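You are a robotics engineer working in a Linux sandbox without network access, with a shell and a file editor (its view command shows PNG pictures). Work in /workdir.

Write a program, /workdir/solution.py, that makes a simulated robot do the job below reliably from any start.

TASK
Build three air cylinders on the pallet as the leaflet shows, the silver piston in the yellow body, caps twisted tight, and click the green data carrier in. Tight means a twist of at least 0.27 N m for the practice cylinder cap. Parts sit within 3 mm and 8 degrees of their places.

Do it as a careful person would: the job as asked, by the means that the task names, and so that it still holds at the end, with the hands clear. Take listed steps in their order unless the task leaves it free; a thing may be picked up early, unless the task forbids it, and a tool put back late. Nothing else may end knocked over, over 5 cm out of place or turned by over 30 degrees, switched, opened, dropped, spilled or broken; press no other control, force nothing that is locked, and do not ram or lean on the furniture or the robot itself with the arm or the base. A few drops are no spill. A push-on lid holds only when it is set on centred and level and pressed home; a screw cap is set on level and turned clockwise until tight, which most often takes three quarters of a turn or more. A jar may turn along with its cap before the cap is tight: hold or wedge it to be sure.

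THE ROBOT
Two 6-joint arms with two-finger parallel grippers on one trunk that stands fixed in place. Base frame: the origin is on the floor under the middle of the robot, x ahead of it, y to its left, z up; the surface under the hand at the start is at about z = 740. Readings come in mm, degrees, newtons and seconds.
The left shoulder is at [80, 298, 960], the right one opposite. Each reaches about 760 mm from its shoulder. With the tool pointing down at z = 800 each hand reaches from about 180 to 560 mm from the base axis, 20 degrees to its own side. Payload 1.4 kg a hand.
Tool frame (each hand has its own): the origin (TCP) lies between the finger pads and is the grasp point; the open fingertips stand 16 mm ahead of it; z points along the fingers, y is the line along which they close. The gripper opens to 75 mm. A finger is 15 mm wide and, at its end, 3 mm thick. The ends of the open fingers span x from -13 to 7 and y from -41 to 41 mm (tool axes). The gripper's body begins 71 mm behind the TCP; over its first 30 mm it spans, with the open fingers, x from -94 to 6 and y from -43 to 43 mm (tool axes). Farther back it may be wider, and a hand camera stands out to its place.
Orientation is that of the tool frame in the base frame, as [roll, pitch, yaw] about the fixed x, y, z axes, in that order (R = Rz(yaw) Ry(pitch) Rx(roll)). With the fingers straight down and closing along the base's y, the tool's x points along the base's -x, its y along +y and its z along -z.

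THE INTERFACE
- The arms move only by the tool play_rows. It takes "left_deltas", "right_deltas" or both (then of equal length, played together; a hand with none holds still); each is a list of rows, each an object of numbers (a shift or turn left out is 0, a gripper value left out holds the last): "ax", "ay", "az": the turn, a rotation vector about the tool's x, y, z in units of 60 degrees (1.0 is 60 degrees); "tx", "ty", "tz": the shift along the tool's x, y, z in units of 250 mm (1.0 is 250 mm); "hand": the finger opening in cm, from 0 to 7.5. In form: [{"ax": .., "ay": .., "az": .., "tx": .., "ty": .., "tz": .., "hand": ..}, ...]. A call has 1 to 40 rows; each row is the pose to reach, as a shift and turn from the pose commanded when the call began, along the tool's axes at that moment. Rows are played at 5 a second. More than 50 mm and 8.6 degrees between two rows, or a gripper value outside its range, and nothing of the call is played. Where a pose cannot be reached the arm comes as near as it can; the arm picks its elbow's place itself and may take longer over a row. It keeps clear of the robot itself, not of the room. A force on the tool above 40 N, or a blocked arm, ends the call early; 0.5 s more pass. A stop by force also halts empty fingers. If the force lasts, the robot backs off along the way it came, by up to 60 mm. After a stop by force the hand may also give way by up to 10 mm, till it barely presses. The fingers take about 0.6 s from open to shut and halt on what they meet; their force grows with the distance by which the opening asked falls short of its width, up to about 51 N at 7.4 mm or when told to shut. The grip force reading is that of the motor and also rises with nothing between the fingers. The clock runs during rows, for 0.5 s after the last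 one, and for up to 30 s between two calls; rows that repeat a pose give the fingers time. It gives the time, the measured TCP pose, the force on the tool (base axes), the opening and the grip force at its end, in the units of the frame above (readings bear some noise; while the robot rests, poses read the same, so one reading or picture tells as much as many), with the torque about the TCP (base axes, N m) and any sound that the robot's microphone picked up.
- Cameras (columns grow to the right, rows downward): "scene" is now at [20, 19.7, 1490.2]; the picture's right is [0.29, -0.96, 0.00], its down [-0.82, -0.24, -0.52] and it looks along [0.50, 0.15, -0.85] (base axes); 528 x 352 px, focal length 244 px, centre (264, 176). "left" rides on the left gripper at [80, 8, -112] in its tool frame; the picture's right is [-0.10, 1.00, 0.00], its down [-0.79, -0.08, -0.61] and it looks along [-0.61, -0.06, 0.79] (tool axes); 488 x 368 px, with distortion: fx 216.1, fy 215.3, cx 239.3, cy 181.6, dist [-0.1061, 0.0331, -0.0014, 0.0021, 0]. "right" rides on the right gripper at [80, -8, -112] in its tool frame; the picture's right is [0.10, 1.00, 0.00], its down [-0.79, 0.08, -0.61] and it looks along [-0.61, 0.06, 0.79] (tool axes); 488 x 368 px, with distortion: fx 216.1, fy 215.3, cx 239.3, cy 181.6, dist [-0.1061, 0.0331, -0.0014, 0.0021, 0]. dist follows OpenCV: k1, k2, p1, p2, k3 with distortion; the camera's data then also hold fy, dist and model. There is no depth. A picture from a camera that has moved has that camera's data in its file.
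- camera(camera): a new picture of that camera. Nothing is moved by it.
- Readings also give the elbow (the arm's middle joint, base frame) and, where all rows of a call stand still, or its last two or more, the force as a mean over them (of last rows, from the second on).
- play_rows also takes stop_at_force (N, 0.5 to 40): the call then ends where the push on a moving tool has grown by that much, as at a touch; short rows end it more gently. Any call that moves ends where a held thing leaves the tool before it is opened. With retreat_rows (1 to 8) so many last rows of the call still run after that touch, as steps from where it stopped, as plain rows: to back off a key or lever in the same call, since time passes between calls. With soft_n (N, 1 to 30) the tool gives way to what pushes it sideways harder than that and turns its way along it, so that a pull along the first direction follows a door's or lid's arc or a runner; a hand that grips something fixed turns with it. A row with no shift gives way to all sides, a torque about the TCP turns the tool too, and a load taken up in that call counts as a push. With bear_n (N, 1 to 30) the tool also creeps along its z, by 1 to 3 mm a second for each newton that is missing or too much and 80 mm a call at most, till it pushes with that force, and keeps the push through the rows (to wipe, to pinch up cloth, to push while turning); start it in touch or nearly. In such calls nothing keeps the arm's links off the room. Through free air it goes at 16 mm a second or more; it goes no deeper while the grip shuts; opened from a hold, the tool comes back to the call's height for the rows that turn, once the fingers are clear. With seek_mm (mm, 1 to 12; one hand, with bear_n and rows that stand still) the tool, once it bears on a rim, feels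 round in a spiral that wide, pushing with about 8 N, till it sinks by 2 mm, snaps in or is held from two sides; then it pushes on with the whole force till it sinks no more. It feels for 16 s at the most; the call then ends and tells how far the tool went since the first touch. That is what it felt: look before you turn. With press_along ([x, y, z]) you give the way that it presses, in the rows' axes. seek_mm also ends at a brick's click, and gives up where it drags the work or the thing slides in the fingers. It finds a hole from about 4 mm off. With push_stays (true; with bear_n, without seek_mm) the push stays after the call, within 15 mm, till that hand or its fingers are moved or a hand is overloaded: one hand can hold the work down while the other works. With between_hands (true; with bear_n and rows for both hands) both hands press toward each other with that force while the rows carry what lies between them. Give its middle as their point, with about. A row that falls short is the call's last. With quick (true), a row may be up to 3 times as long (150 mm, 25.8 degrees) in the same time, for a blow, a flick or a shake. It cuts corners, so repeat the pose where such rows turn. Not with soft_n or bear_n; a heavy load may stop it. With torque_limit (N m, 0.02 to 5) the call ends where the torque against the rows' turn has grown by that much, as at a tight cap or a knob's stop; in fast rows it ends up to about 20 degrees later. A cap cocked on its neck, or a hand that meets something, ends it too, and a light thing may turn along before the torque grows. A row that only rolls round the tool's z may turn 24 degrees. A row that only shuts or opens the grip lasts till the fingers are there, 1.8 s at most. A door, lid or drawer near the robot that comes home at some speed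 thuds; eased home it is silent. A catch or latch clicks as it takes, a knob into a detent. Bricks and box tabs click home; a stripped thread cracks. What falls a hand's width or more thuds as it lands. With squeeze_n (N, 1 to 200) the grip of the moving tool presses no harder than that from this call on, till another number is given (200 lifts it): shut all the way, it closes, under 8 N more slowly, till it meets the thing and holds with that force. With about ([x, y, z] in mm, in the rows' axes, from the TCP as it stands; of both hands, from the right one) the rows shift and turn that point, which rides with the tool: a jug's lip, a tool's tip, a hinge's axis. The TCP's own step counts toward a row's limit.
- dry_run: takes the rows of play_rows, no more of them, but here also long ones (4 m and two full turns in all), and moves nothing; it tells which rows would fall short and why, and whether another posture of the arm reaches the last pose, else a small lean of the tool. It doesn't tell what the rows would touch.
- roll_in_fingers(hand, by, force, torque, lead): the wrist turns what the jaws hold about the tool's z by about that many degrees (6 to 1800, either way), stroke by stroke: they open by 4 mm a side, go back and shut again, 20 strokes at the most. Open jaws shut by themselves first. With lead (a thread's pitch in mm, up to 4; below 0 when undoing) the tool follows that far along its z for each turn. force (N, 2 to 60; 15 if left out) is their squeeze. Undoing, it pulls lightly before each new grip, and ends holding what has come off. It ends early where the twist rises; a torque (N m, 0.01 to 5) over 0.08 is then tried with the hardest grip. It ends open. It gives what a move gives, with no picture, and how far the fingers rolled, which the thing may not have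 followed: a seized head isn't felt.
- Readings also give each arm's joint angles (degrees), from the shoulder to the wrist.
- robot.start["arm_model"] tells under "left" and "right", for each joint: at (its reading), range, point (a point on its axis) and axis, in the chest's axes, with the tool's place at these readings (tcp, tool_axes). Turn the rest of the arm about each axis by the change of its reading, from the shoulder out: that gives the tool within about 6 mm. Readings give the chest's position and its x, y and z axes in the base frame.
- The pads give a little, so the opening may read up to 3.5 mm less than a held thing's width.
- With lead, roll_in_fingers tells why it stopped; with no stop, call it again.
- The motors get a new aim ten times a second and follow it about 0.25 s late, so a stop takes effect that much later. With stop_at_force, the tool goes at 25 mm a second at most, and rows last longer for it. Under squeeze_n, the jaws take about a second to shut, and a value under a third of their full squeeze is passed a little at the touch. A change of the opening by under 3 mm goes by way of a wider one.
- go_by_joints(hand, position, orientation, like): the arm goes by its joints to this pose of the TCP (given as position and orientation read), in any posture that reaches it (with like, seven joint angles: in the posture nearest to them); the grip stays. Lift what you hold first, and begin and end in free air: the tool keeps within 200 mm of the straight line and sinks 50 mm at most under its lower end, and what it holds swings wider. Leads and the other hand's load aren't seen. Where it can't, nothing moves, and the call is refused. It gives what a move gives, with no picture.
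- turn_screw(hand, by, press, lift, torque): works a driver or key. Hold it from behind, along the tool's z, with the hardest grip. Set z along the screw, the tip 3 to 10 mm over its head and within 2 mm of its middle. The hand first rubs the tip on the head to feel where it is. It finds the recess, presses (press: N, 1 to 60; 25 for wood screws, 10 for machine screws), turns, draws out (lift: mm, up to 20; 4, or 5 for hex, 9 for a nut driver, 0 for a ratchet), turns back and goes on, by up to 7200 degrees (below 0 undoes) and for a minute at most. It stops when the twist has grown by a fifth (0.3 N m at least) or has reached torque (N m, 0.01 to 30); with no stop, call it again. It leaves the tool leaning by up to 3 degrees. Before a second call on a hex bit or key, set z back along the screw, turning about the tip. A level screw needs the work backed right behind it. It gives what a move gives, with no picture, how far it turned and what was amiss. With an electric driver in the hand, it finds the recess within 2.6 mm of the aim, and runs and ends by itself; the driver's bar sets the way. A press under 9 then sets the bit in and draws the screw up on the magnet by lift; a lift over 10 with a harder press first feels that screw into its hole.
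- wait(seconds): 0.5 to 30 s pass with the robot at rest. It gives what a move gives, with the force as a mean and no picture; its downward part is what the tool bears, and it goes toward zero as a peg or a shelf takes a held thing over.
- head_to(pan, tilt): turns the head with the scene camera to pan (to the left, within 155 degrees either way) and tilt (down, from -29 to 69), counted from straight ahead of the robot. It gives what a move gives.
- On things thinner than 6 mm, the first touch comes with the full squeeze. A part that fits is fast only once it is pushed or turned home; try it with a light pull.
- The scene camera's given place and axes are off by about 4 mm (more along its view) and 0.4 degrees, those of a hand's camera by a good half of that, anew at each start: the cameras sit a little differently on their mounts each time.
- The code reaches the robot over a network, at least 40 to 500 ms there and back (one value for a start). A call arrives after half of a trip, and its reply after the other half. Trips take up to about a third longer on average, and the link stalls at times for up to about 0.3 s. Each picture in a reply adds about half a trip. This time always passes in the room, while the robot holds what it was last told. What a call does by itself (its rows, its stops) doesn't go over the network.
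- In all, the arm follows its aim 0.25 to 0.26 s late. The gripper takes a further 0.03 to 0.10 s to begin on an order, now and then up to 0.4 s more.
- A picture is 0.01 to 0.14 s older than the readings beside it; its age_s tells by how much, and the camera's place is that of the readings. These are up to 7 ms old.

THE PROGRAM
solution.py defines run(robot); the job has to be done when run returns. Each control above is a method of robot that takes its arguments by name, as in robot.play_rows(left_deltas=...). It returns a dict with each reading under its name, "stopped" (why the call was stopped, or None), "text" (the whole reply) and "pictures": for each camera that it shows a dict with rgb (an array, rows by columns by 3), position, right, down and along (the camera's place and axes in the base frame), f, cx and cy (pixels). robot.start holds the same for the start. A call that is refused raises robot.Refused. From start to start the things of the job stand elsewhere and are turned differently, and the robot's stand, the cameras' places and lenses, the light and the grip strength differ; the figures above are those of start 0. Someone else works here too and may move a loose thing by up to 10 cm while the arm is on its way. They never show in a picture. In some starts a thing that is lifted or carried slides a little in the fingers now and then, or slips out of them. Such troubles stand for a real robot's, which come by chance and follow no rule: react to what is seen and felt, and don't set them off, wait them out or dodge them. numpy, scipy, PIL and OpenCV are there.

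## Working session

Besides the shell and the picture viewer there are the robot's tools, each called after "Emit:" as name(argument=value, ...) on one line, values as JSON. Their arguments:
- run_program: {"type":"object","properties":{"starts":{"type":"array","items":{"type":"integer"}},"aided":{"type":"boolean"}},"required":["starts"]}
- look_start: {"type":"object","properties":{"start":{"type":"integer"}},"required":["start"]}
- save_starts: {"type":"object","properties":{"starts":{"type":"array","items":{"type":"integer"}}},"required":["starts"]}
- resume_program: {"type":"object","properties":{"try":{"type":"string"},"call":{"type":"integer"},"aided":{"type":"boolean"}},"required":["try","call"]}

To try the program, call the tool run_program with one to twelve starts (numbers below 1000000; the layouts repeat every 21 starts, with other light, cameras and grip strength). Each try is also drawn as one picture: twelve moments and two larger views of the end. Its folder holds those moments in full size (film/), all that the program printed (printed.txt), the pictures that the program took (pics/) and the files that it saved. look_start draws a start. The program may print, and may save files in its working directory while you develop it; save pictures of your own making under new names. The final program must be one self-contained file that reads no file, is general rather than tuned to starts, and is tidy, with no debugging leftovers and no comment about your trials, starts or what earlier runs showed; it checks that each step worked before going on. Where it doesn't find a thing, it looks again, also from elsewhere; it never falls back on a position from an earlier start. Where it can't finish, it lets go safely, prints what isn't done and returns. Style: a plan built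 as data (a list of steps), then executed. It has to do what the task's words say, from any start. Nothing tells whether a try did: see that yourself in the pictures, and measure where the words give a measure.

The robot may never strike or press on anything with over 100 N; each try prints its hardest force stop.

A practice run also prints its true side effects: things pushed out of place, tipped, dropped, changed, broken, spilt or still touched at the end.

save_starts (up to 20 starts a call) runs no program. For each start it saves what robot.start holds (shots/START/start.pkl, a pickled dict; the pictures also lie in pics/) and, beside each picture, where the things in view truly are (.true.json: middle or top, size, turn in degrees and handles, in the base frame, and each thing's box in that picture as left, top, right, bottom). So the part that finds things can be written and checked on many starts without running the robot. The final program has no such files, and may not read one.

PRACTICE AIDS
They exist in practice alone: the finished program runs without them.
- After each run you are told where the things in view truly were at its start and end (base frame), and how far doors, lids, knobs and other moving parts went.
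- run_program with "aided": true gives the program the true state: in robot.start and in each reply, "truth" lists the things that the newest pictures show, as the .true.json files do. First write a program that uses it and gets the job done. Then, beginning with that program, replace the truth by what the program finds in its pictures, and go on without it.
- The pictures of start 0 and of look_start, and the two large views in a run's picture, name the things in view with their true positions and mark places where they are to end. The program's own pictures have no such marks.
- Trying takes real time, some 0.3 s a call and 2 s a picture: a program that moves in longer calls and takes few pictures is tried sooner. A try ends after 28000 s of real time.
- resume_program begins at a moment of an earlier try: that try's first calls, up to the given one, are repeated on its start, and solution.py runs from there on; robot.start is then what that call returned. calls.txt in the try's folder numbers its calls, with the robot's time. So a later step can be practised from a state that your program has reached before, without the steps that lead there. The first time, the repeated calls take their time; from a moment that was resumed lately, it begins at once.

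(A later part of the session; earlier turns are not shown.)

```bash
cd /workdir; ls /tmp/bash_jobs.1000/60fef826a6cc; cat /tmp/bash_jobs.1000/60fef826a6cc/rc 2>/dev/null; ps aux | grep python | head; echo ---; cat tmp/o1.txt; echo ---; cat tmp/o2.txt; echo ---; cat tmp/t5.py; wc -l src/*.py dev/*.py tools/*.py
```

```text
pid
rc
stderr
stdout
waiter
0
agent     4765  0.0  0.0   4320  2648 ?        S    13:07   0:00 grep python
---
22 [0, 0, 0, 1]  OFF yellow body[-1.  9. -0.] FALSE spring[620. 329. 764.] s1.3 FALSE silver piston[593. 330. 768.] s0.3 FALSE silver piston[627. 151. 754.] s1.0 FALSE silver piston[627. 151. 754.] s1.0 FALSE silver piston[628. 151. 754.] s4.0 FALSE spring[525. 189. 764.] s0.3 FALSE silver piston[553. 182. 768.] s1.0 FALSE spring[515. 207. 750.] s1.0 FALSE spring[611. 420. 750.] s1.0 FALSE silver piston[627. 151. 753.] s1.0 FALSE spring[508. -65. 750.] s1.3 FALSE silver piston[599. 158. 754.] s0.3 FALSE silver piston[545. -38. 754.] s0.3 FALSE silver piston[628. 152. 754.] s1.3 FALSE silver piston[617. -85. 754.] s1.0 FALSE spring[551. -85. 750.] s0.6 FALSE red body[567. -32. 755.] s0.3 FALSE silver piston[639.  86. 754.] s2.0 FALSE spring[614. 270. 764.] s0.3 FALSE spring[591. 410. 750.] s1.0 FALSE yellow body[519. 487. 764.] s0.3 FALSE silver piston[687. 643. 754.] s0.3 FALSE black piston[639.  86. 753.] s1.0 FALSE silver piston[620.  50. 754.] s0.3 FALSE black piston[628. 151. 753.] s1.0 FALSE silver piston[605. 122. 754.] s0.3 FALSE silver piston[654. 174. 754.] s0.3 FALSE silver piston[609.  70. 754.] s0.3 73s
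23 [0, 0, 0, 1]  OFF red body[-2. -9.  0.] MISS black piston[429.0, -108.0] POSTURE spring[415.0, -286.0] MISS silver piston[662.0, -337.0] OFF spring[-2. -9. -0.] OFF white body[-2. -7.  2.] OFF spring[-2. -9.  0.] OFF cap[ 1. -7. -3.] OFF cap[ 1. -7. -4.] OFF cap[ 1. -9. -3.] OFF carrier[ -2. -10.  -0.] YAW shell board FALSE silver piston[440. 324. 768.] s0.3 FALSE spring[466. 282. 764.] s0.9 FALSE spring[495. 291. 764.] s1.0 FALSE spring[448. 382. 750.] s0.3 FALSE black piston[ 427. -136.  754.] s4.3 FALSE silver piston[492. 237. 768.] s0.6 FALSE silver piston[481.  81. 754.] s3.0 FALSE spring[484. 251. 764.] s1.3 FALSE silver piston[517. 275. 768.] s0.3 FALSE silver piston[582.  25. 754.] s0.6 FALSE silver piston[459.  72. 754.] s0.3 FALSE red body[596.  60. 764.] s0.6 FALSE spring[ 570. -140.  750.] s6.0 FALSE silver piston[ 426. -119.  754.] s1.0 FALSE spring[612. -91. 750.] s0.6 FALSE spring[ 412. -297.  750.] s3.0 FALSE silver piston[653.  -7. 754.] s0.3 FALSE silver piston[721. 710. 754.] s0.3 FALSE spring[724. 580. 750.] s1.0 FALSE spring[763. 584. 750.] s1.0 FALSE silver piston[692. 577. 754.] s0.3 FALSE silver piston[481.  80. 754.] s1.0 FALSE silver piston[ 426. -118.  754.] s1.0 FALSE spring[ 461. -396.  750.] s1.0 FALSE spring[ 646. -355.  764.] s2.0 FALSE silver piston[ 672. -356.  754.] s0.6 FALSE red body[609.   8. 755.] s0.3 FALSE silver piston[647.  72. 754.] s0.6 FALSE spring[ 645. -340.  764.] s1.0 69s
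25 [0, 0, 0, 1]  FALSE spring[540. 397. 764.] s0.3 FALSE spring[468. 499. 750.] s1.0 FALSE red body[688. 376. 755.] s1.6 FALSE silver piston[368. -30. 754.] s2.0 FALSE silver piston[568. -15. 767.] s1.6 FALSE spring[359. 110. 750.] s1.3 FALSE silver piston[598.  27. 754.] s3.0 FALSE spring[ 437. -216.  764.] s1.0 FALSE silver piston[ 426. -222.  767.] s2.0 FALSE silver piston[ 624. -181.  754.] s0.3 FALSE spring[669. 722. 750.] s0.3 FALSE silver piston[511. 536. 754.] s0.3 FALSE spring[488.  -0. 750.] s0.3 FALSE spring[536.   1. 750.] s1.0 FALSE silver piston[ 567. -245.  753.] s1.0 FALSE silver piston[ 609. -178.  753.] s1.0 FALSE black piston[597.  27. 753.] s2.0 FALSE silver piston[391. 173. 753.] s1.0 46s
27 [0, 0, 0, 1]  FALSE silver piston[592. 408. 768.] s1.0 FALSE spring[612. 328. 764.] s1.0 FALSE spring[614. 330. 764.] s1.0 FALSE spring[402. 245. 750.] s1.0 FALSE spring[562. 342. 764.] s0.3 FALSE silver piston[432. -94. 753.] s1.0 FALSE silver piston[490. 188. 753.] s1.0 FALSE silver piston[ 441. -167.  754.] s2.0 FALSE spring[ 647. -191.  764.] s1.0 FALSE spring[ 432. -299.  750.] s2.0 FALSE black piston[616. 445. 753.] s1.0 FALSE yellow body[577. 504. 764.] s0.3 FALSE spring[582. 451. 750.] s0.3 FALSE silver piston[560. 427. 768.] s0.3 FALSE spring[ 592. -294.  750.] s1.3 FALSE spring[ 657. -231.  764.] s1.0 FALSE silver piston[ 686. -220.  754.] s0.6 FALSE red body[514. 221. 755.] s0.3 FALSE spring[423. 240. 750.] s1.0 47s
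28 [0, 0, 0, 1]  FALSE yellow body[648. 430. 755.] s6.0 FALSE spring[606. 183. 750.] s3.3 FALSE silver piston[473. 145. 753.] s1.0 FALSE spring[563. 122. 750.] s3.0 FALSE silver piston[559. 135. 753.] s1.0 FALSE silver piston[515.  66. 754.] s6.0 FALSE silver piston[617.  47. 754.] s2.0 FALSE silver piston[ 400. -153.  754.] s1.0 FALSE yellow body[675. 455. 755.] s0.3 FALSE black piston[617.  47. 753.] s3.0 FALSE spring[667. 719. 750.] s0.3 FALSE spring[585. 551. 750.] s0.3 FALSE spring[440.  -7. 764.] s0.3 FALSE silver piston[ 400. -151.  754.] s1.0 FALSE silver piston[632.  73. 754.] s0.3 FALSE silver piston[589.  -1. 767.] s0.3 FALSE silver piston[603. 191. 753.] s1.0 38s
36 [0, 0, 0, 2]  OFF black piston[-11.  -8.  -0.] OFF spring[-9. -7. -0.] OFF silver piston[-7. -7. -1.] OFF black piston[ -8. -11.  -1.] OFF spring[-8. -7. -0.] OFF carrier[-7. -7. -0.] FALSE white body[529. 485. 755.] s1.0 FALSE spring[433. 428. 750.] s0.3 FALSE spring[430. 386. 750.] s0.3 FALSE spring[592. 321. 750.] s1.0 FALSE spring[426. 275. 750.] s0.3 FALSE spring[462. 432. 750.] s0.3 FALSE silver piston[478. 311. 754.] s0.3 FALSE silver piston[490. 418. 754.] s1.0 FALSE spring[428. 333. 750.] s0.3 FALSE spring[531. 333. 750.] s0.3 FALSE spring[458. 300. 750.] s0.3 FALSE spring[427. 310. 750.] s0.3 FALSE silver piston[583. 264. 754.] s1.0 FALSE spring[422. 403. 750.] s0.3 FALSE spring[462. 375. 750.] s0.3 FALSE spring[429. 357. 750.] s0.3 FALSE silver piston[491. 418. 753.] s1.0 FALSE spring[526. 264. 750.] s0.3 FALSE spring[591. 404. 750.] s1.0 FALSE silver piston[486. 326. 754.] s0.3 FALSE silver piston[513. 152. 781.] s1.0 FALSE silver piston[487. 106. 754.] s0.3 FALSE silver piston[488.  75. 754.] s0.3 FALSE spring[585. 170. 777.] s0.3 FALSE silver piston[642. 334. 754.] s0.3 FALSE spring[628.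 343. 750.] s1.0 FALSE spring[644. 361. 750.] s2.0 FALSE silver piston[388. -42. 753.] s2.0 FALSE spring[ 393. -102.  750.] s2.0 FALSE black piston[605. -94. 754.] s1.3 FALSE silver piston[ 614. -114.  754.] s0.6 FALSE silver piston[614. 168. 754.] s1.0 FALSE silver piston[616. 140. 754.] s1.0 FALSE silver piston[618. 120. 754.] s1.0 FALSE silver piston[621.  85. 754.] s1.0 FALSE silver piston[622.  69. 754.] s1.0 FALSE silver piston[637.  40. 754.] s0.3 FALSE spring[ 585. -246.  750.] s1.0 FALSE silver piston[637.  12. 754.] s1.0 FALSE spring[536. 423. 750.] s1.0 FALSE spring[657. 368. 750.] s1.0 FALSE spring[557. 440. 750.] s0.3 FALSE silver piston[720. 673. 754.] s0.3 FALSE spring[663. 668. 750.] s0.3 FALSE silver piston[681. 671. 754.] s0.3 FALSE silver piston[744. 675. 754.] s0.3 FALSE spring[579. 443. 750.] s0.3 FALSE spring[479. -51. 750.] s0.3 FALSE silver piston[596. -89. 753.] s2.0 FALSE yellow body[375. 181. 755.] s0.3 149s
42 [0, 0, 0, 1]  MISS red body[558.0, 531.0] OFF black piston[-12.  -2.  -1.] MISS spring[374.0, 209.0] MISS yellow body[393.0, 520.0] OFF silver piston[-14.  -1.  -1.] MISS spring[584.0, 194.0] MISS white body[389.0, 378.0] OFF black piston[-14.  -3.  -0.] OFF spring[-14.  -1.  -0.] MISS cap[552.0, 385.0] MISS cap[552.0, 309.0] MISS carrier[361.0, 157.0] MISS shell board[510.0, 385.0] MISS cap[552.0, 461.0] FALSE shell board[493. 386. 747.] s0.0 FALSE yellow body[374. 521. 755.] s3.0 FALSE carrier[346. 155. 750.] s3.0 FALSE cap[535. 300. 768.] s4.0 FALSE cap[536. 311. 768.] s1.0 FALSE white body[372. 378. 755.] s3.0 FALSE silver piston[357. 215. 753.] s1.0 FALSE spring[496. 499. 764.] s1.3 FALSE silver piston[417. 184. 754.] s1.3 FALSE silver piston[359. 227. 754.] s1.0 FALSE silver piston[430. 229. 754.] s1.3 FALSE spring[359. 208. 750.]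 s5.0 FALSE silver piston[505. 545. 754.] s0.3 FALSE cap[535. 376. 768.] s3.0 FALSE silver piston[418.  43. 754.] s1.0 FALSE spring[424. 232. 750.] s1.0 FALSE silver piston[419. 102. 753.] s1.0 FALSE silver piston[418. 160. 753.] s1.0 FALSE silver piston[431. 230. 753.] s1.0 FALSE silver piston[418. 134. 753.] s1.0 FALSE spring[426. 237. 750.] s1.0 FALSE cap[535. 452. 768.] s3.0 FALSE silver piston[389. -21. 754.] s2.0 FALSE silver piston[357. 187. 754.] s3.0 FALSE spring[565. 211. 750.] s0.6 FALSE silver piston[346. -30. 753.] s1.0 FALSE silver piston[405. 367. 753.] s1.0 FALSE cap[608. 323. 746.] s0.3 FALSE black piston[414. -59. 754.] s1.0 FALSE spring[566. 268. 750.] s0.3 FALSE silver piston[388. -18. 754.] s1.0 FALSE spring[610. 277. 750.] s1.0 FALSE silver piston[545. 228. 754.] s0.3 FALSE silver piston[541.  92. 754.] s1.3 FALSE spring[626. 181. 750.] s1.0 FALSE silver piston[456. -53. 764.] s0.3 FALSE spring[591. 267. 750.] s0.3 FALSE silver piston[568.  14. 754.] s0.3 FALSE silver piston[565. 116. 754.] s0.3 FALSE silver piston[546.  98. 754.] s2.0 FALSE silver piston[476. -84. 767.] s0.3 FALSE silver piston[521.   1. 754.] s1.0 FALSE silver piston[469. 107. 781.] s0.3 FALSE silver piston[546. 181. 754.] s1.3 FALSE silver piston[552. 135. 754.] s0.3 FALSE silver piston[504. 104. 781.] s0.3 FALSE spring[593.  81. 750.] s0.3 FALSE red body[582. 551. 755.] s1.0 FALSE red body[605. 571. 755.] s0.3 FALSE cap[586. 489. 746.] s0.3 FALSE cap[573. 390. 778.] s1.0 FALSE cap[587. 303. 746.] s0.3 FALSE black piston[562. 232. 754.] s1.0 FALSE silver piston[540. 167. 754.] s0.3 FALSE spring[612. 175. 750.] s1.0 FALSE spring[606. 329. 750.] s1.0 FALSE spring[613. 176. 750.] s1.0 FALSE red body[538. 523. 755.] s2.0 FALSE spring[570. -15. 764.] s3.0 FALSE silver piston[637. 227.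 754.] s0.3 FALSE silver piston[628. 384. 754.] s0.3 FALSE silver piston[622. 340. 753.] s1.0 FALSE silver piston[624. 304. 753.] s1.0 FALSE spring[567. 184. 750.] s1.0 FALSE silver piston[625. 291. 753.] s1.0 FALSE silver piston[634. 179. 753.] s1.0 FALSE silver piston[627. 268. 753.] s1.0 FALSE silver piston[638. 124. 753.] s1.0 FALSE silver piston[635. 165. 753.] s1.0 FALSE silver piston[641.  96. 753.] s1.0 FALSE silver piston[643.  65. 753.] s1.0 FALSE silver piston[646.  21. 754.] s0.3 FALSE silver piston[489. 181. 781.] s0.3 FALSE spring[623. 361. 750.] s0.3 FALSE silver piston[567. 183. 753.] s1.0 FALSE silver piston[649.  -4. 754.] s0.3 FALSE spring[613. 746. 750.] s0.3 FALSE spring[507. 473. 764.] s0.3 FALSE silver piston[ 465. -267.  754.] s1.0 FALSE spring[345. 156. 750.] s1.0 211s
43 [0, 0, 0, 1]  MISS pallet[471.0, 92.0] MISS red body[577.0, -66.0] MISS black piston[637.0, 79.0] MISS spring[495.0, -319.0] OFF yellow body[5. 9. 0.] MISS silver piston[469.0, -174.0] MISS spring[424.0, -238.0] OFF white body[-7.  7. -0.] MISS black piston[626.0, 144.0] MISS spring[421.0, -183.0] OFF cap[14.  4. -7.] OFF cap[12.  1. -8.] OFF cap[-11.  -2.  -7.] MISS carrier[496.0, -90.0] MISS piston board[560.0, -205.0] FALSE pallet[455.  90. 754.] s0.0 FALSE piston board[ 543. -207.  747.] s0.0 FALSE spring[584. 380. 764.] s1.0 FALSE spring[392. 355. 750.] s0.3 FALSE silver piston[552. 393. 768.] s1.3 FALSE yellow body[532. 467. 755.] s4.0 FALSE black piston[345. 140. 753.] s1.0 FALSE silver piston[355. 132. 753.] s1.0 FALSE silver piston[360.  63. 753.] s1.3 FALSE silver piston[358.  67. 754.] s1.3 FALSE silver piston[518. 411. 768.] s0.3 FALSE silver piston[512. 368. 768.] s1.0 FALSE spring[477. 395. 764.] s1.0 FALSE spring[582. 319. 764.] s1.0 FALSE spring[543. 417. 750.] s0.6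 FALSE silver piston[386. 155. 781.] s1.0 FALSE spring[499. 201. 750.] s1.0 FALSE spring[494. 202. 750.] s1.0 FALSE spring[454. 389. 750.] s0.3 FALSE spring[462. 316. 750.] s0.3 FALSE silver piston[521. 357. 768.] s1.3 FALSE silver piston[441. 155. 781.] s1.0 FALSE silver piston[339. 114. 754.] s0.3 FALSE spring[517. 151. 750.] s1.0 FALSE silver piston[521. 357. 768.] s1.0 FALSE silver piston[492. 337. 768.] s0.6 FALSE silver piston[468. 305. 768.] s1.0 FALSE silver piston[534. 287. 768.] s1.3 FALSE spring[435. 343. 750.] s1.0 FALSE spring[355.  42. 750.] s1.0 FALSE silver piston[526. 203. 768.] s1.0 FALSE red body[559. -68. 755.] s3.0 FALSE carrier[478. -93. 750.] s4.0 FALSE black piston[609. 145. 753.] s2.0 FALSE black piston[620.  80. 753.] s3.0 FALSE silver piston[ 454. -176.  753.] s2.0 FALSE silver piston[654. 157. 753.] s1.3 FALSE silver piston[619.  82. 754.] s2.0 FALSE silver piston[609. 146. 754.] s2.0 FALSE silver piston[621.  79. 754.] s1.3 FALSE silver piston[492. 182. 754.] s0.3 FALSE spring[ 404. -185.  750.] s4.0 FALSE spring[546. -60. 750.] s1.0 FALSE silver piston[644.  32. 754.] s0.3 FALSE silver piston[643.   8. 754.] s0.3 FALSE silver piston[658. -32. 754.] s1.0 FALSE silver piston[532. 185. 754.] s0.3 FALSE silver piston[ 487. -116.  764.] s1.0 FALSE silver piston[652. 123. 753.] s1.0 FALSE spring[612. 261. 764.] s0.6 FALSE spring[567. 421. 750.] s0.3 FALSE spring[576. 430. 750.] s1.0 FALSE spring[634. 428. 750.] s1.0 FALSE silver piston[550. 317. 764.] s1.0 FALSE silver piston[546. 368. 764.] s0.3 FALSE spring[618. 342. 764.] s1.0 FALSE spring[505. 406. 750.] s1.0 FALSE spring[620. 428. 750.] s1.0 FALSE spring[693. 647. 750.] s1.0 FALSE spring[ 477. -321.  750.] s4.0 FALSE spring[ 408. -240.  750.] s3.0 FALSE silver piston[ 453. -176.  754.] s3.0 FALSE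 silver piston[ 407. -185.  753.] s1.0 FALSE silver piston[ 666. -278.  754.] s0.3 FALSE spring[ 631. -283.  764.] s0.3 FALSE silver piston[ 495. -296.  767.] s1.0 FALSE silver piston[ 569. -286.  767.] s0.3 FALSE red body[ 540. -110.  769.] s0.3 FALSE silver piston[584. -23. 754.] s0.3 FALSE silver piston[595.  58. 754.] s0.3 FALSE silver piston[621.  76. 754.] s1.0 FALSE spring[533. -90. 750.] s0.3 152s
44 [0, 0, 0, 1]  OFF white body[-1.  0.  2.] MISS cap[556.0, 367.0] MISS cap[571.0, 292.0] MISS silver piston[662.0, -337.0] FALSE cap[584. 363. 760.] s4.3 FALSE silver piston[481. 245. 764.] s0.3 FALSE silver piston[534. 314. 768.] s0.3 FALSE spring[518. 377. 764.] s0.3 FALSE silver piston[485. 261. 768.] s1.0 FALSE silver piston[483.  86. 754.] s1.0 FALSE spring[450.  64. 750.] s0.6 FALSE spring[429.  68. 750.] s0.3 FALSE silver piston[483.  88. 754.] s2.0 FALSE silver piston[513. 260. 764.] s0.6 FALSE silver piston[429. -20. 781.] s1.0 FALSE silver piston[454. -10. 781.] s1.0 FALSE silver piston[497.  72. 754.] s0.3 FALSE cap[598. 287. 760.] s3.0 FALSE spring[ 580. -129.  750.] s4.0 FALSE silver piston[587.  50. 754.] s0.3 FALSE silver piston[ 428. -111.  754.] s1.0 FALSE silver piston[666.  19. 754.] s0.3 FALSE spring[619. -69. 750.] s1.3 FALSE red body[606.  67. 755.] s0.3 FALSE silver piston[749. 598. 754.] s0.3 FALSE spring[597. 406. 750.] s1.0 FALSE silver piston[ 426. -110.  754.] s1.0 FALSE spring[444. -96. 750.] s1.3 FALSE spring[ 462. -387.  750.] s1.0 FALSE spring[ 644. -348.  764.] s1.0 FALSE spring[ 655. -342.  764.] s1.3 FALSE silver piston[ 685. -341.  754.] s0.3 FALSE silver piston[545.  -7. 754.] s1.0 FALSE red body[589.  30. 755.] s0.3 FALSE silver piston[655.  80. 754.] s0.3 FALSE spring[ 638. -320.  764.] s0.3 54s
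---
45 [0, 0, 0, 1]  MISS red body[570.0, 502.0] OFF yellow body[-8.  7.  0.] OFF carrier[-7.  4. 14.] OFF white body[-6.  7.  0.] FALSE spring[534. 500. 750.] s2.0 FALSE silver piston[419. 191. 754.] s0.3 FALSE spring[545. 504. 750.] s1.3 FALSE silver piston[356. -26. 754.] s0.3 FALSE spring[ 615. -135.  750.] s0.3 FALSE red body[551. 505. 755.] s3.0 FALSE silver piston[516. 135. 781.] s0.3 FALSE silver piston[555.  61. 754.] s0.3 FALSE spring[555. 497. 750.] s1.0 FALSE silver piston[593. 306. 768.] s0.3 FALSE spring[694. 696. 750.] s1.0 FALSE spring[657. 412. 750.] s0.3 FALSE spring[640. 390. 750.] s1.0 FALSE silver piston[ 515. -296.  754.] s1.0 FALSE silver piston[ 442. -277.  754.] s1.0 FALSE silver piston[368.  -9. 753.] s1.0 FALSE silver piston[ 632. -158.  753.] s2.0 48s
46 [0, 0, 0, 1]  OFF red body[-7.  8.  0.] OFF yellow body[-9.  6.  0.] OFF white body[-10.   6.  -0.] POSTURE spring[613.0, -171.0] OFF cap[-9.  7. -0.] OFF cap[-8.  7. -0.] OFF cap[-8.  7. -0.] FALSE silver piston[434. 221. 754.] s1.0 FALSE silver piston[561. 389. 768.] s1.0 FALSE spring[566. 300. 764.] s1.0 FALSE silver piston[433. 225. 753.] s1.0 FALSE spring[467. 546. 750.] s2.3 FALSE silver piston[524. 329. 768.] s0.3 FALSE silver piston[476. 202. 781.] s1.0 FALSE silver piston[448.  87. 753.] s1.0 FALSE silver piston[377. 176. 754.] s2.0 FALSE silver piston[425. 139. 754.] s1.0 FALSE silver piston[415. 124. 754.] s0.3 FALSE silver piston[422. 180. 754.] s1.0 FALSE silver piston[420. 219. 753.] s1.0 FALSE silver piston[363. -26. 754.] s2.0 FALSE silver piston[364. 122. 753.] s2.0 FALSE spring[524. 493. 764.] s1.6 FALSE silver piston[432.  25. 753.] s1.0 FALSE silver piston[591.  31. 754.] s2.0 FALSE spring[610. 358. 764.] s0.3 FALSE silver piston[492. 538. 753.] s1.0 FALSE spring[502. 519.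 750.] s0.3 FALSE silver piston[579.  62. 754.] s0.3 FALSE silver piston[683. 388. 754.] s0.3 FALSE spring[560. 401. 764.] s1.0 FALSE spring[572. 327. 764.] s1.0 FALSE spring[567. 330. 764.] s1.0 FALSE spring[ 508. -220.  750.] s0.3 78s
47 [0, 0, 0, 0]  MISS spring[614.0, -134.0] MISS silver piston[601.0, -212.0] MISS spring[452.0, -322.0] FALSE spring[525. 405. 750.] s0.3 FALSE spring[495. 403. 750.] s0.3 FALSE silver piston[440. 434. 753.] s2.0 FALSE spring[454. 403. 750.] s0.3 FALSE silver piston[517. 373. 768.] s0.3 FALSE silver piston[419. 474. 754.] s0.3 FALSE spring[553. 317. 764.] s0.3 FALSE spring[538. 297. 764.] s1.3 FALSE spring[375. -72. 750.] s1.0 FALSE spring[423. 446. 750.] s1.0 FALSE spring[447. 166. 750.] s1.0 FALSE silver piston[512. 212. 768.] s0.3 FALSE black piston[ 410. -174.  754.] s2.0 FALSE silver piston[ 415. -141.  754.] s0.3 FALSE spring[517. 164. 750.] s1.0 FALSE silver piston[601.  10. 754.] s1.0 FALSE silver piston[711. 629. 754.] s0.3 FALSE spring[740. 633. 750.] s0.3 FALSE silver piston[639. 656. 754.] s0.3 FALSE silver piston[670. 623. 754.] s0.3 FALSE silver piston[639. 632. 754.] s0.3 FALSE spring[ 621. -218.  750.] s1.3 FALSE spring[ 441. -332.  750.] s2.0 FALSE spring[ 625. -288.  750.] s1.0 FALSE spring[ 622. -301.  750.] s1.0 FALSE spring[ 584. -314.  750.] s0.3 FALSE silver piston[ 645. -273.  754.] s0.3 FALSE black piston[562. -59. 754.] s1.0 FALSE spring[ 599. -137.  764.] s1.0 FALSE silver piston[ 633. -226.  754.] s1.0 57s
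48 [0, 0, 0, 1]  FALSE silver piston[506. 243. 753.] s1.3 FALSE spring[374. 262. 750.] s0.3 FALSE spring[401. 271. 750.] s0.3 FALSE black piston[410.  84. 754.] s1.3 FALSE silver piston[487. 123. 781.] s0.3 FALSE silver piston[420.  84. 753.] s1.3 FALSE silver piston[425.  26. 753.] s1.0 FALSE spring[488. -65. 750.] s1.0 FALSE silver piston[419.  97. 754.] s1.0 FALSE silver piston[423.  26. 754.] s1.0 FALSE spring[486. 238. 750.] s1.0 FALSE silver piston[424.  25. 753.] s1.0 FALSE black piston[426.  21. 753.] s1.0 FALSE black piston[424.  20. 754.] s1.0 FALSE silver piston[509.  76. 781.] s1.0 FALSE silver piston[400. 110. 754.] s0.3 FALSE silver piston[464. 173. 754.] s0.3 FALSE silver piston[446.  53. 781.] s0.3 FALSE silver piston[490. 200. 753.] s1.0 FALSE silver piston[ 415. -125.  754.] s1.0 FALSE silver piston[ 416. -125.  754.] s1.0 FALSE yellow body[590. 471. 755.] s0.3 FALSE silver piston[695. 679. 754.] s0.3 FALSE spring[581. 295. 764.] s0.3 FALSE silver piston[679. 695. 754.] s0.3 FALSE spring[598. 353. 764.] s1.0 FALSE yellow body[610. 498. 755.] s1.0 FALSE silver piston[ 595. -291.  753.] s4.0 FALSE silver piston[ 414. -123.  754.] s1.0 FALSE spring[409.  54. 750.] s0.3 FALSE silver piston[ 440. -163.  754.] s1.0 FALSE spring[ 613. -273.  750.] s0.3 FALSE spring[ 658. -224.  750.] s1.0 FALSE silver piston[ 670. -208.  753.] s1.0 61s
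49 [0, 0, 0, 1]  OFF spring[-5. -8. -0.] FALSE spring[524. 392. 764.] s0.3 FALSE silver piston[376.  95. 781.] s1.0 FALSE silver piston[365. 153. 781.] s1.0 FALSE silver piston[467. 147. 753.] s1.0 FALSE silver piston[566. 143. 754.] s1.3 FALSE silver piston[589. 411. 768.] s0.3 FALSE black piston[611.  50. 754.] s3.0 FALSE silver piston[ 396. -149.  754.] s2.0 FALSE silver piston[612.  50. 754.] s2.0 FALSE silver piston[510.  68. 753.] s2.0 FALSE silver piston[610. 203. 753.] s1.0 FALSE silver piston[608. 441. 754.] s0.3 FALSE spring[536. 315. 764.] s1.0 FALSE spring[576. 542. 750.] s1.3 FALSE spring[587. 556. 750.] s1.0 FALSE spring[557. 129. 750.] s1.0 FALSE silver piston[591.  27. 754.] s0.3 37s
50 [0, 0, 0, 1]  FALSE cap[575. 309. 768.] s4.0 FALSE spring[355. 258. 750.] s0.3 FALSE black piston[365. 126. 753.] s1.0 FALSE black piston[376. 122. 754.] s1.0 FALSE silver piston[717. 626. 754.] s0.3 FALSE spring[569. 117. 750.] s1.0 FALSE spring[483. 158. 750.] s0.3 FALSE silver piston[420. 100. 781.] s0.3 FALSE silver piston[360. -72. 753.] s3.0 FALSE red body[618. 306. 769.] s0.3 FALSE spring[619.  15. 750.] s1.0 FALSE silver piston[693. 313. 754.] s0.3 FALSE spring[744. 634. 750.] s0.3 FALSE silver piston[696. 337. 754.] s0.3 FALSE silver piston[ 443. -303.  754.] s1.0 FALSE spring[351.  62. 750.] s1.0 FALSE silver piston[359.  10. 754.] s1.0 FALSE silver piston[ 400. -112.  754.] s1.0 FALSE spring[382. 212. 750.] s1.0 46s
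51 [0, 0, 0, 1]  MISS pallet[419.0, 70.0] MISS red body[650.0, 338.0] OFF black piston[12.  3. -0.] OFF silver piston[-9.  2. -0.] OFF spring[-2. -4. 14.] OFF white body[ 8.  7. -0.] OFF black piston[11.  7. 13.] MISS cap[560.0, 410.0] MISS cap[561.0, 334.0] OFF carrier[ 9.  3. -0.] MISS piston board[510.0, -155.0] MISS spring[577.0, -284.0] FALSE pallet[439.  82. 754.] s0.0 FALSE piston board[ 534. -145.  747.] s0.0 FALSE cap[580. 342. 768.] s4.0 FALSE cap[579. 420. 768.] s5.0 FALSE silver piston[559. 343. 768.] s1.0 FALSE spring[585. 264. 764.] s1.0 FALSE spring[525. 419. 764.] s0.3 FALSE red body[600. 336. 769.] s1.0 FALSE carrier[371. -51. 750.] s1.0 FALSE cap[537. 275. 760.] s1.0 FALSE black piston[576. -21. 753.] s1.0 FALSE white body[565. 181. 755.] s1.0 FALSE spring[483. -44. 750.] s1.0 FALSE silver piston[ 575. -126.  767.] s1.3 FALSE spring[418. -49. 750.] s1.0 FALSE spring[439. -46. 750.] s1.0 FALSE silver piston[ 437. -202.  767.] s0.3 FALSE silver piston[663.  44. 754.] s0.3 FALSE silver piston[477.  81. 777.] s0.3 FALSE silver piston[ 482. -200.  767.] s0.3 FALSE silver piston[608. 104. 754.] s0.3 FALSE spring[609. 191. 750.] s1.3 FALSE silver piston[ 571. -103.  767.] s1.3 FALSE silver piston[ 437. -130.  767.] s0.3 FALSE silver piston[746. 344. 754.] s0.3 FALSE silver piston[448.  45. 781.] s0.3 FALSE silver piston[436. -61. 767.] s0.3 FALSE silver piston[604.  58. 754.] s0.3 FALSE silver piston[673. 308. 753.] s1.0 FALSE silver piston[578. -19. 754.] s1.3 FALSE silver piston[ 482. -126.  767.] s0.3 FALSE silver piston[603.  32. 754.] s0.3 FALSE spring[601. 300. 764.] s0.3 FALSE silver piston[ 519. -199.  767.] s0.3 FALSE silver piston[606.  22. 753.] s1.0 FALSE silver piston[713. 333. 754.] s0.3 FALSE silver piston[407.  36. 781.] s0.3 FALSE silver piston[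 526. -117.  767.] s0.3 FALSE silver piston[490. 150. 753.] s1.0 FALSE silver piston[ 600. -127.  767.] s0.3 FALSE red body[676. 347. 755.] s2.0 FALSE red body[643. 315. 755.] s0.3 FALSE black piston[511. 153. 776.] s1.0 FALSE silver piston[700. 347. 754.] s0.3 FALSE spring[588. 186. 750.] s0.3 FALSE silver piston[508. 419. 768.] s1.3 FALSE spring[597. 451. 750.] s1.0 FALSE spring[506. 456. 750.] s0.3 FALSE spring[537. 465. 750.] s1.0 FALSE silver piston[641. 366. 754.] s0.3 FALSE spring[577. 452. 750.] s1.0 FALSE silver piston[635. 344. 754.] s0.3 FALSE spring[570. 295. 764.] s0.3 FALSE spring[567. 370. 764.] s0.3 FALSE spring[ 603. -274.  750.] s2.0 FALSE spring[ 747. -528.  750.] s0.6 FALSE spring[ 542. -292.  750.] s0.3 FALSE spring[ 768. -375.  750.] s0.3 FALSE carrier[ 684. -522.  750.] s0.3 FALSE white body[ 505. -280.  764.] s1.0 FALSE silver piston[ 680. -532.  754.] s1.0 FALSE silver piston[ 545. -110.  767.] s1.0 FALSE spring[ 542. -221.  764.] s1.0 FALSE spring[ 578. -173.  764.] s1.0 FALSE silver piston[ 561. -189.  767.] s1.0 FALSE silver piston[575.   6. 754.] s0.3 FALSE silver piston[ 696. -514.  753.] s1.0 FALSE silver piston[ 702. -160.  754.] s0.3 FALSE silver piston[ 510. -171.  767.] s0.3 FALSE silver piston[ 676. -165.  754.] s0.3 FALSE silver piston[ 649. -162.  754.] s0.3 FALSE silver piston[ 696. -514.  753.] s1.0 FALSE spring[ 745. -467.  750.] s0.3 FALSE silver piston[ 656. -147.  753.] s1.0 FALSE spring[ 623. -181.  764.] s1.0 FALSE silver piston[618. 173. 754.] s0.3 FALSE silver piston[ 656. -147.  754.] s1.0 FALSE spring[609. 143. 750.] s0.3 FALSE spring[ 652. -190.  750.] s0.3 FALSE spring[591. 158. 750.] s0.3 FALSE spring[409. 205. 750.] s0.3 FALSE spring[ 603. -274.  750.] s1.0 171s
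52 [0, 0, 0, 1]  MISS black piston[609.0, -192.0] FALSE cap[557. 343. 768.] s2.0 FALSE spring[344. 269. 750.] s0.3 FALSE silver piston[425. 360. 753.] s1.0 FALSE silver piston[401. -96. 754.] s3.0 FALSE spring[528. 511. 764.] s0.3 FALSE silver piston[ 592. -205.  767.] s0.3 FALSE silver piston[ 445. -260.  754.] s1.0 FALSE spring[431.  -2. 764.] s1.3 FALSE spring[489.  11. 750.] s0.6 FALSE black piston[ 594. -191.  767.] s2.0 FALSE silver piston[ 620. -199.  754.] s1.3 FALSE spring[514.   8. 750.] s0.3 42s
---
exec(open('/workdir/tools/off.py').read())
sel=sys.argv[1:]
for path in RUNS:
    if sel and path[-2:] not in sel: continue
    rb=Replay(path); w=World(rb); T=truth_of(rb.L); t0=time.time(); when={}
    for i,v in enumerate(survey_views(path,w.belief,{a.name:a for a in w.arms},rb)):
        w.track_plates(v); w.observe(v)
        for f in w.fixtures:
            if f.known: when.setdefault(f.name,i)
    o=''; used=set()
    for t in T:
        if t['name'] not in SHAPES: continue
        c=[th for th in w.things if th.name==t['name']]
        th=min(c,key=lambda th:norm(th.middle()-t['centre'])) if c else None
        if t['name']=='leaflet': o+='' if th else ' NOLEAF'; used.add(th); continue
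        e=th.middle()-t['centre'] if th else np.full(3,999); A=th.pose()[1] if th else None
        if norm(e[:2])>15: o+=' MISS %s%s'%(t['name'],t['centre'][:2]); continue
        used.add(th)
        if isinstance(th.shape,Plate):
            if abs(wrap(np.arctan2(A[1,0],A[0,0])-t['yaw']*DEG))>3*DEG: o+=' YAW '+th.name
        elif (A[2,2]<.9)!=bool(t['tilt']): o+=' POSTURE %s%s'%(th.name,t['centre'][:2])
        elif abs(e[2])>2 or norm(e)>9: o+=' OFF %s%s'%(th.name,e.round())
    for th in w.things:
        if th not in used: o+=' FALSE %s%s s%.1f'%(th.name,th.middle().round(),th.sightings)
    print(path[-2:],list(when.values()),o,'%.0fs'%(time.time()-t0),flush=True)
   124 src/a_base.py
   251 src/b_arm.py
   221 src/c_view.py
   263 src/d_things.py
   114 src/e_find.py
   201 src/f_world.py
    73 dev/aid.py
    36 dev/e1.py
    35 dev/e10.py
    26 dev/e11.py
    38 dev/e12.py
    38 dev/e13.py
    60 dev/e14.py
    37 dev/e15.py
    13 dev/e16.py
    16 dev/e2.py
    25 dev/e3.py
    35 dev/e4.py
    42 dev/e5.py
    21 dev/e6.py
    11 dev/e7.py
    14 dev/e8.py
    19 dev/e9.py
    19 dev/log.py
    80 tools/ba.py
    30 tools/base.py
     6 tools/build.py
    20 tools/cam.py
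    25 tools/drift.py
    37 tools/edge.py
    52 tools/gather.py
    20 tools/jl.py
    38 tools/kin.py
    11 tools/lay.py
    49 tools/off.py
    14 tools/plot.py
     7 tools/ps.py
    56 tools/rep.py
    14 tools/sheet.py
  2191 total
```

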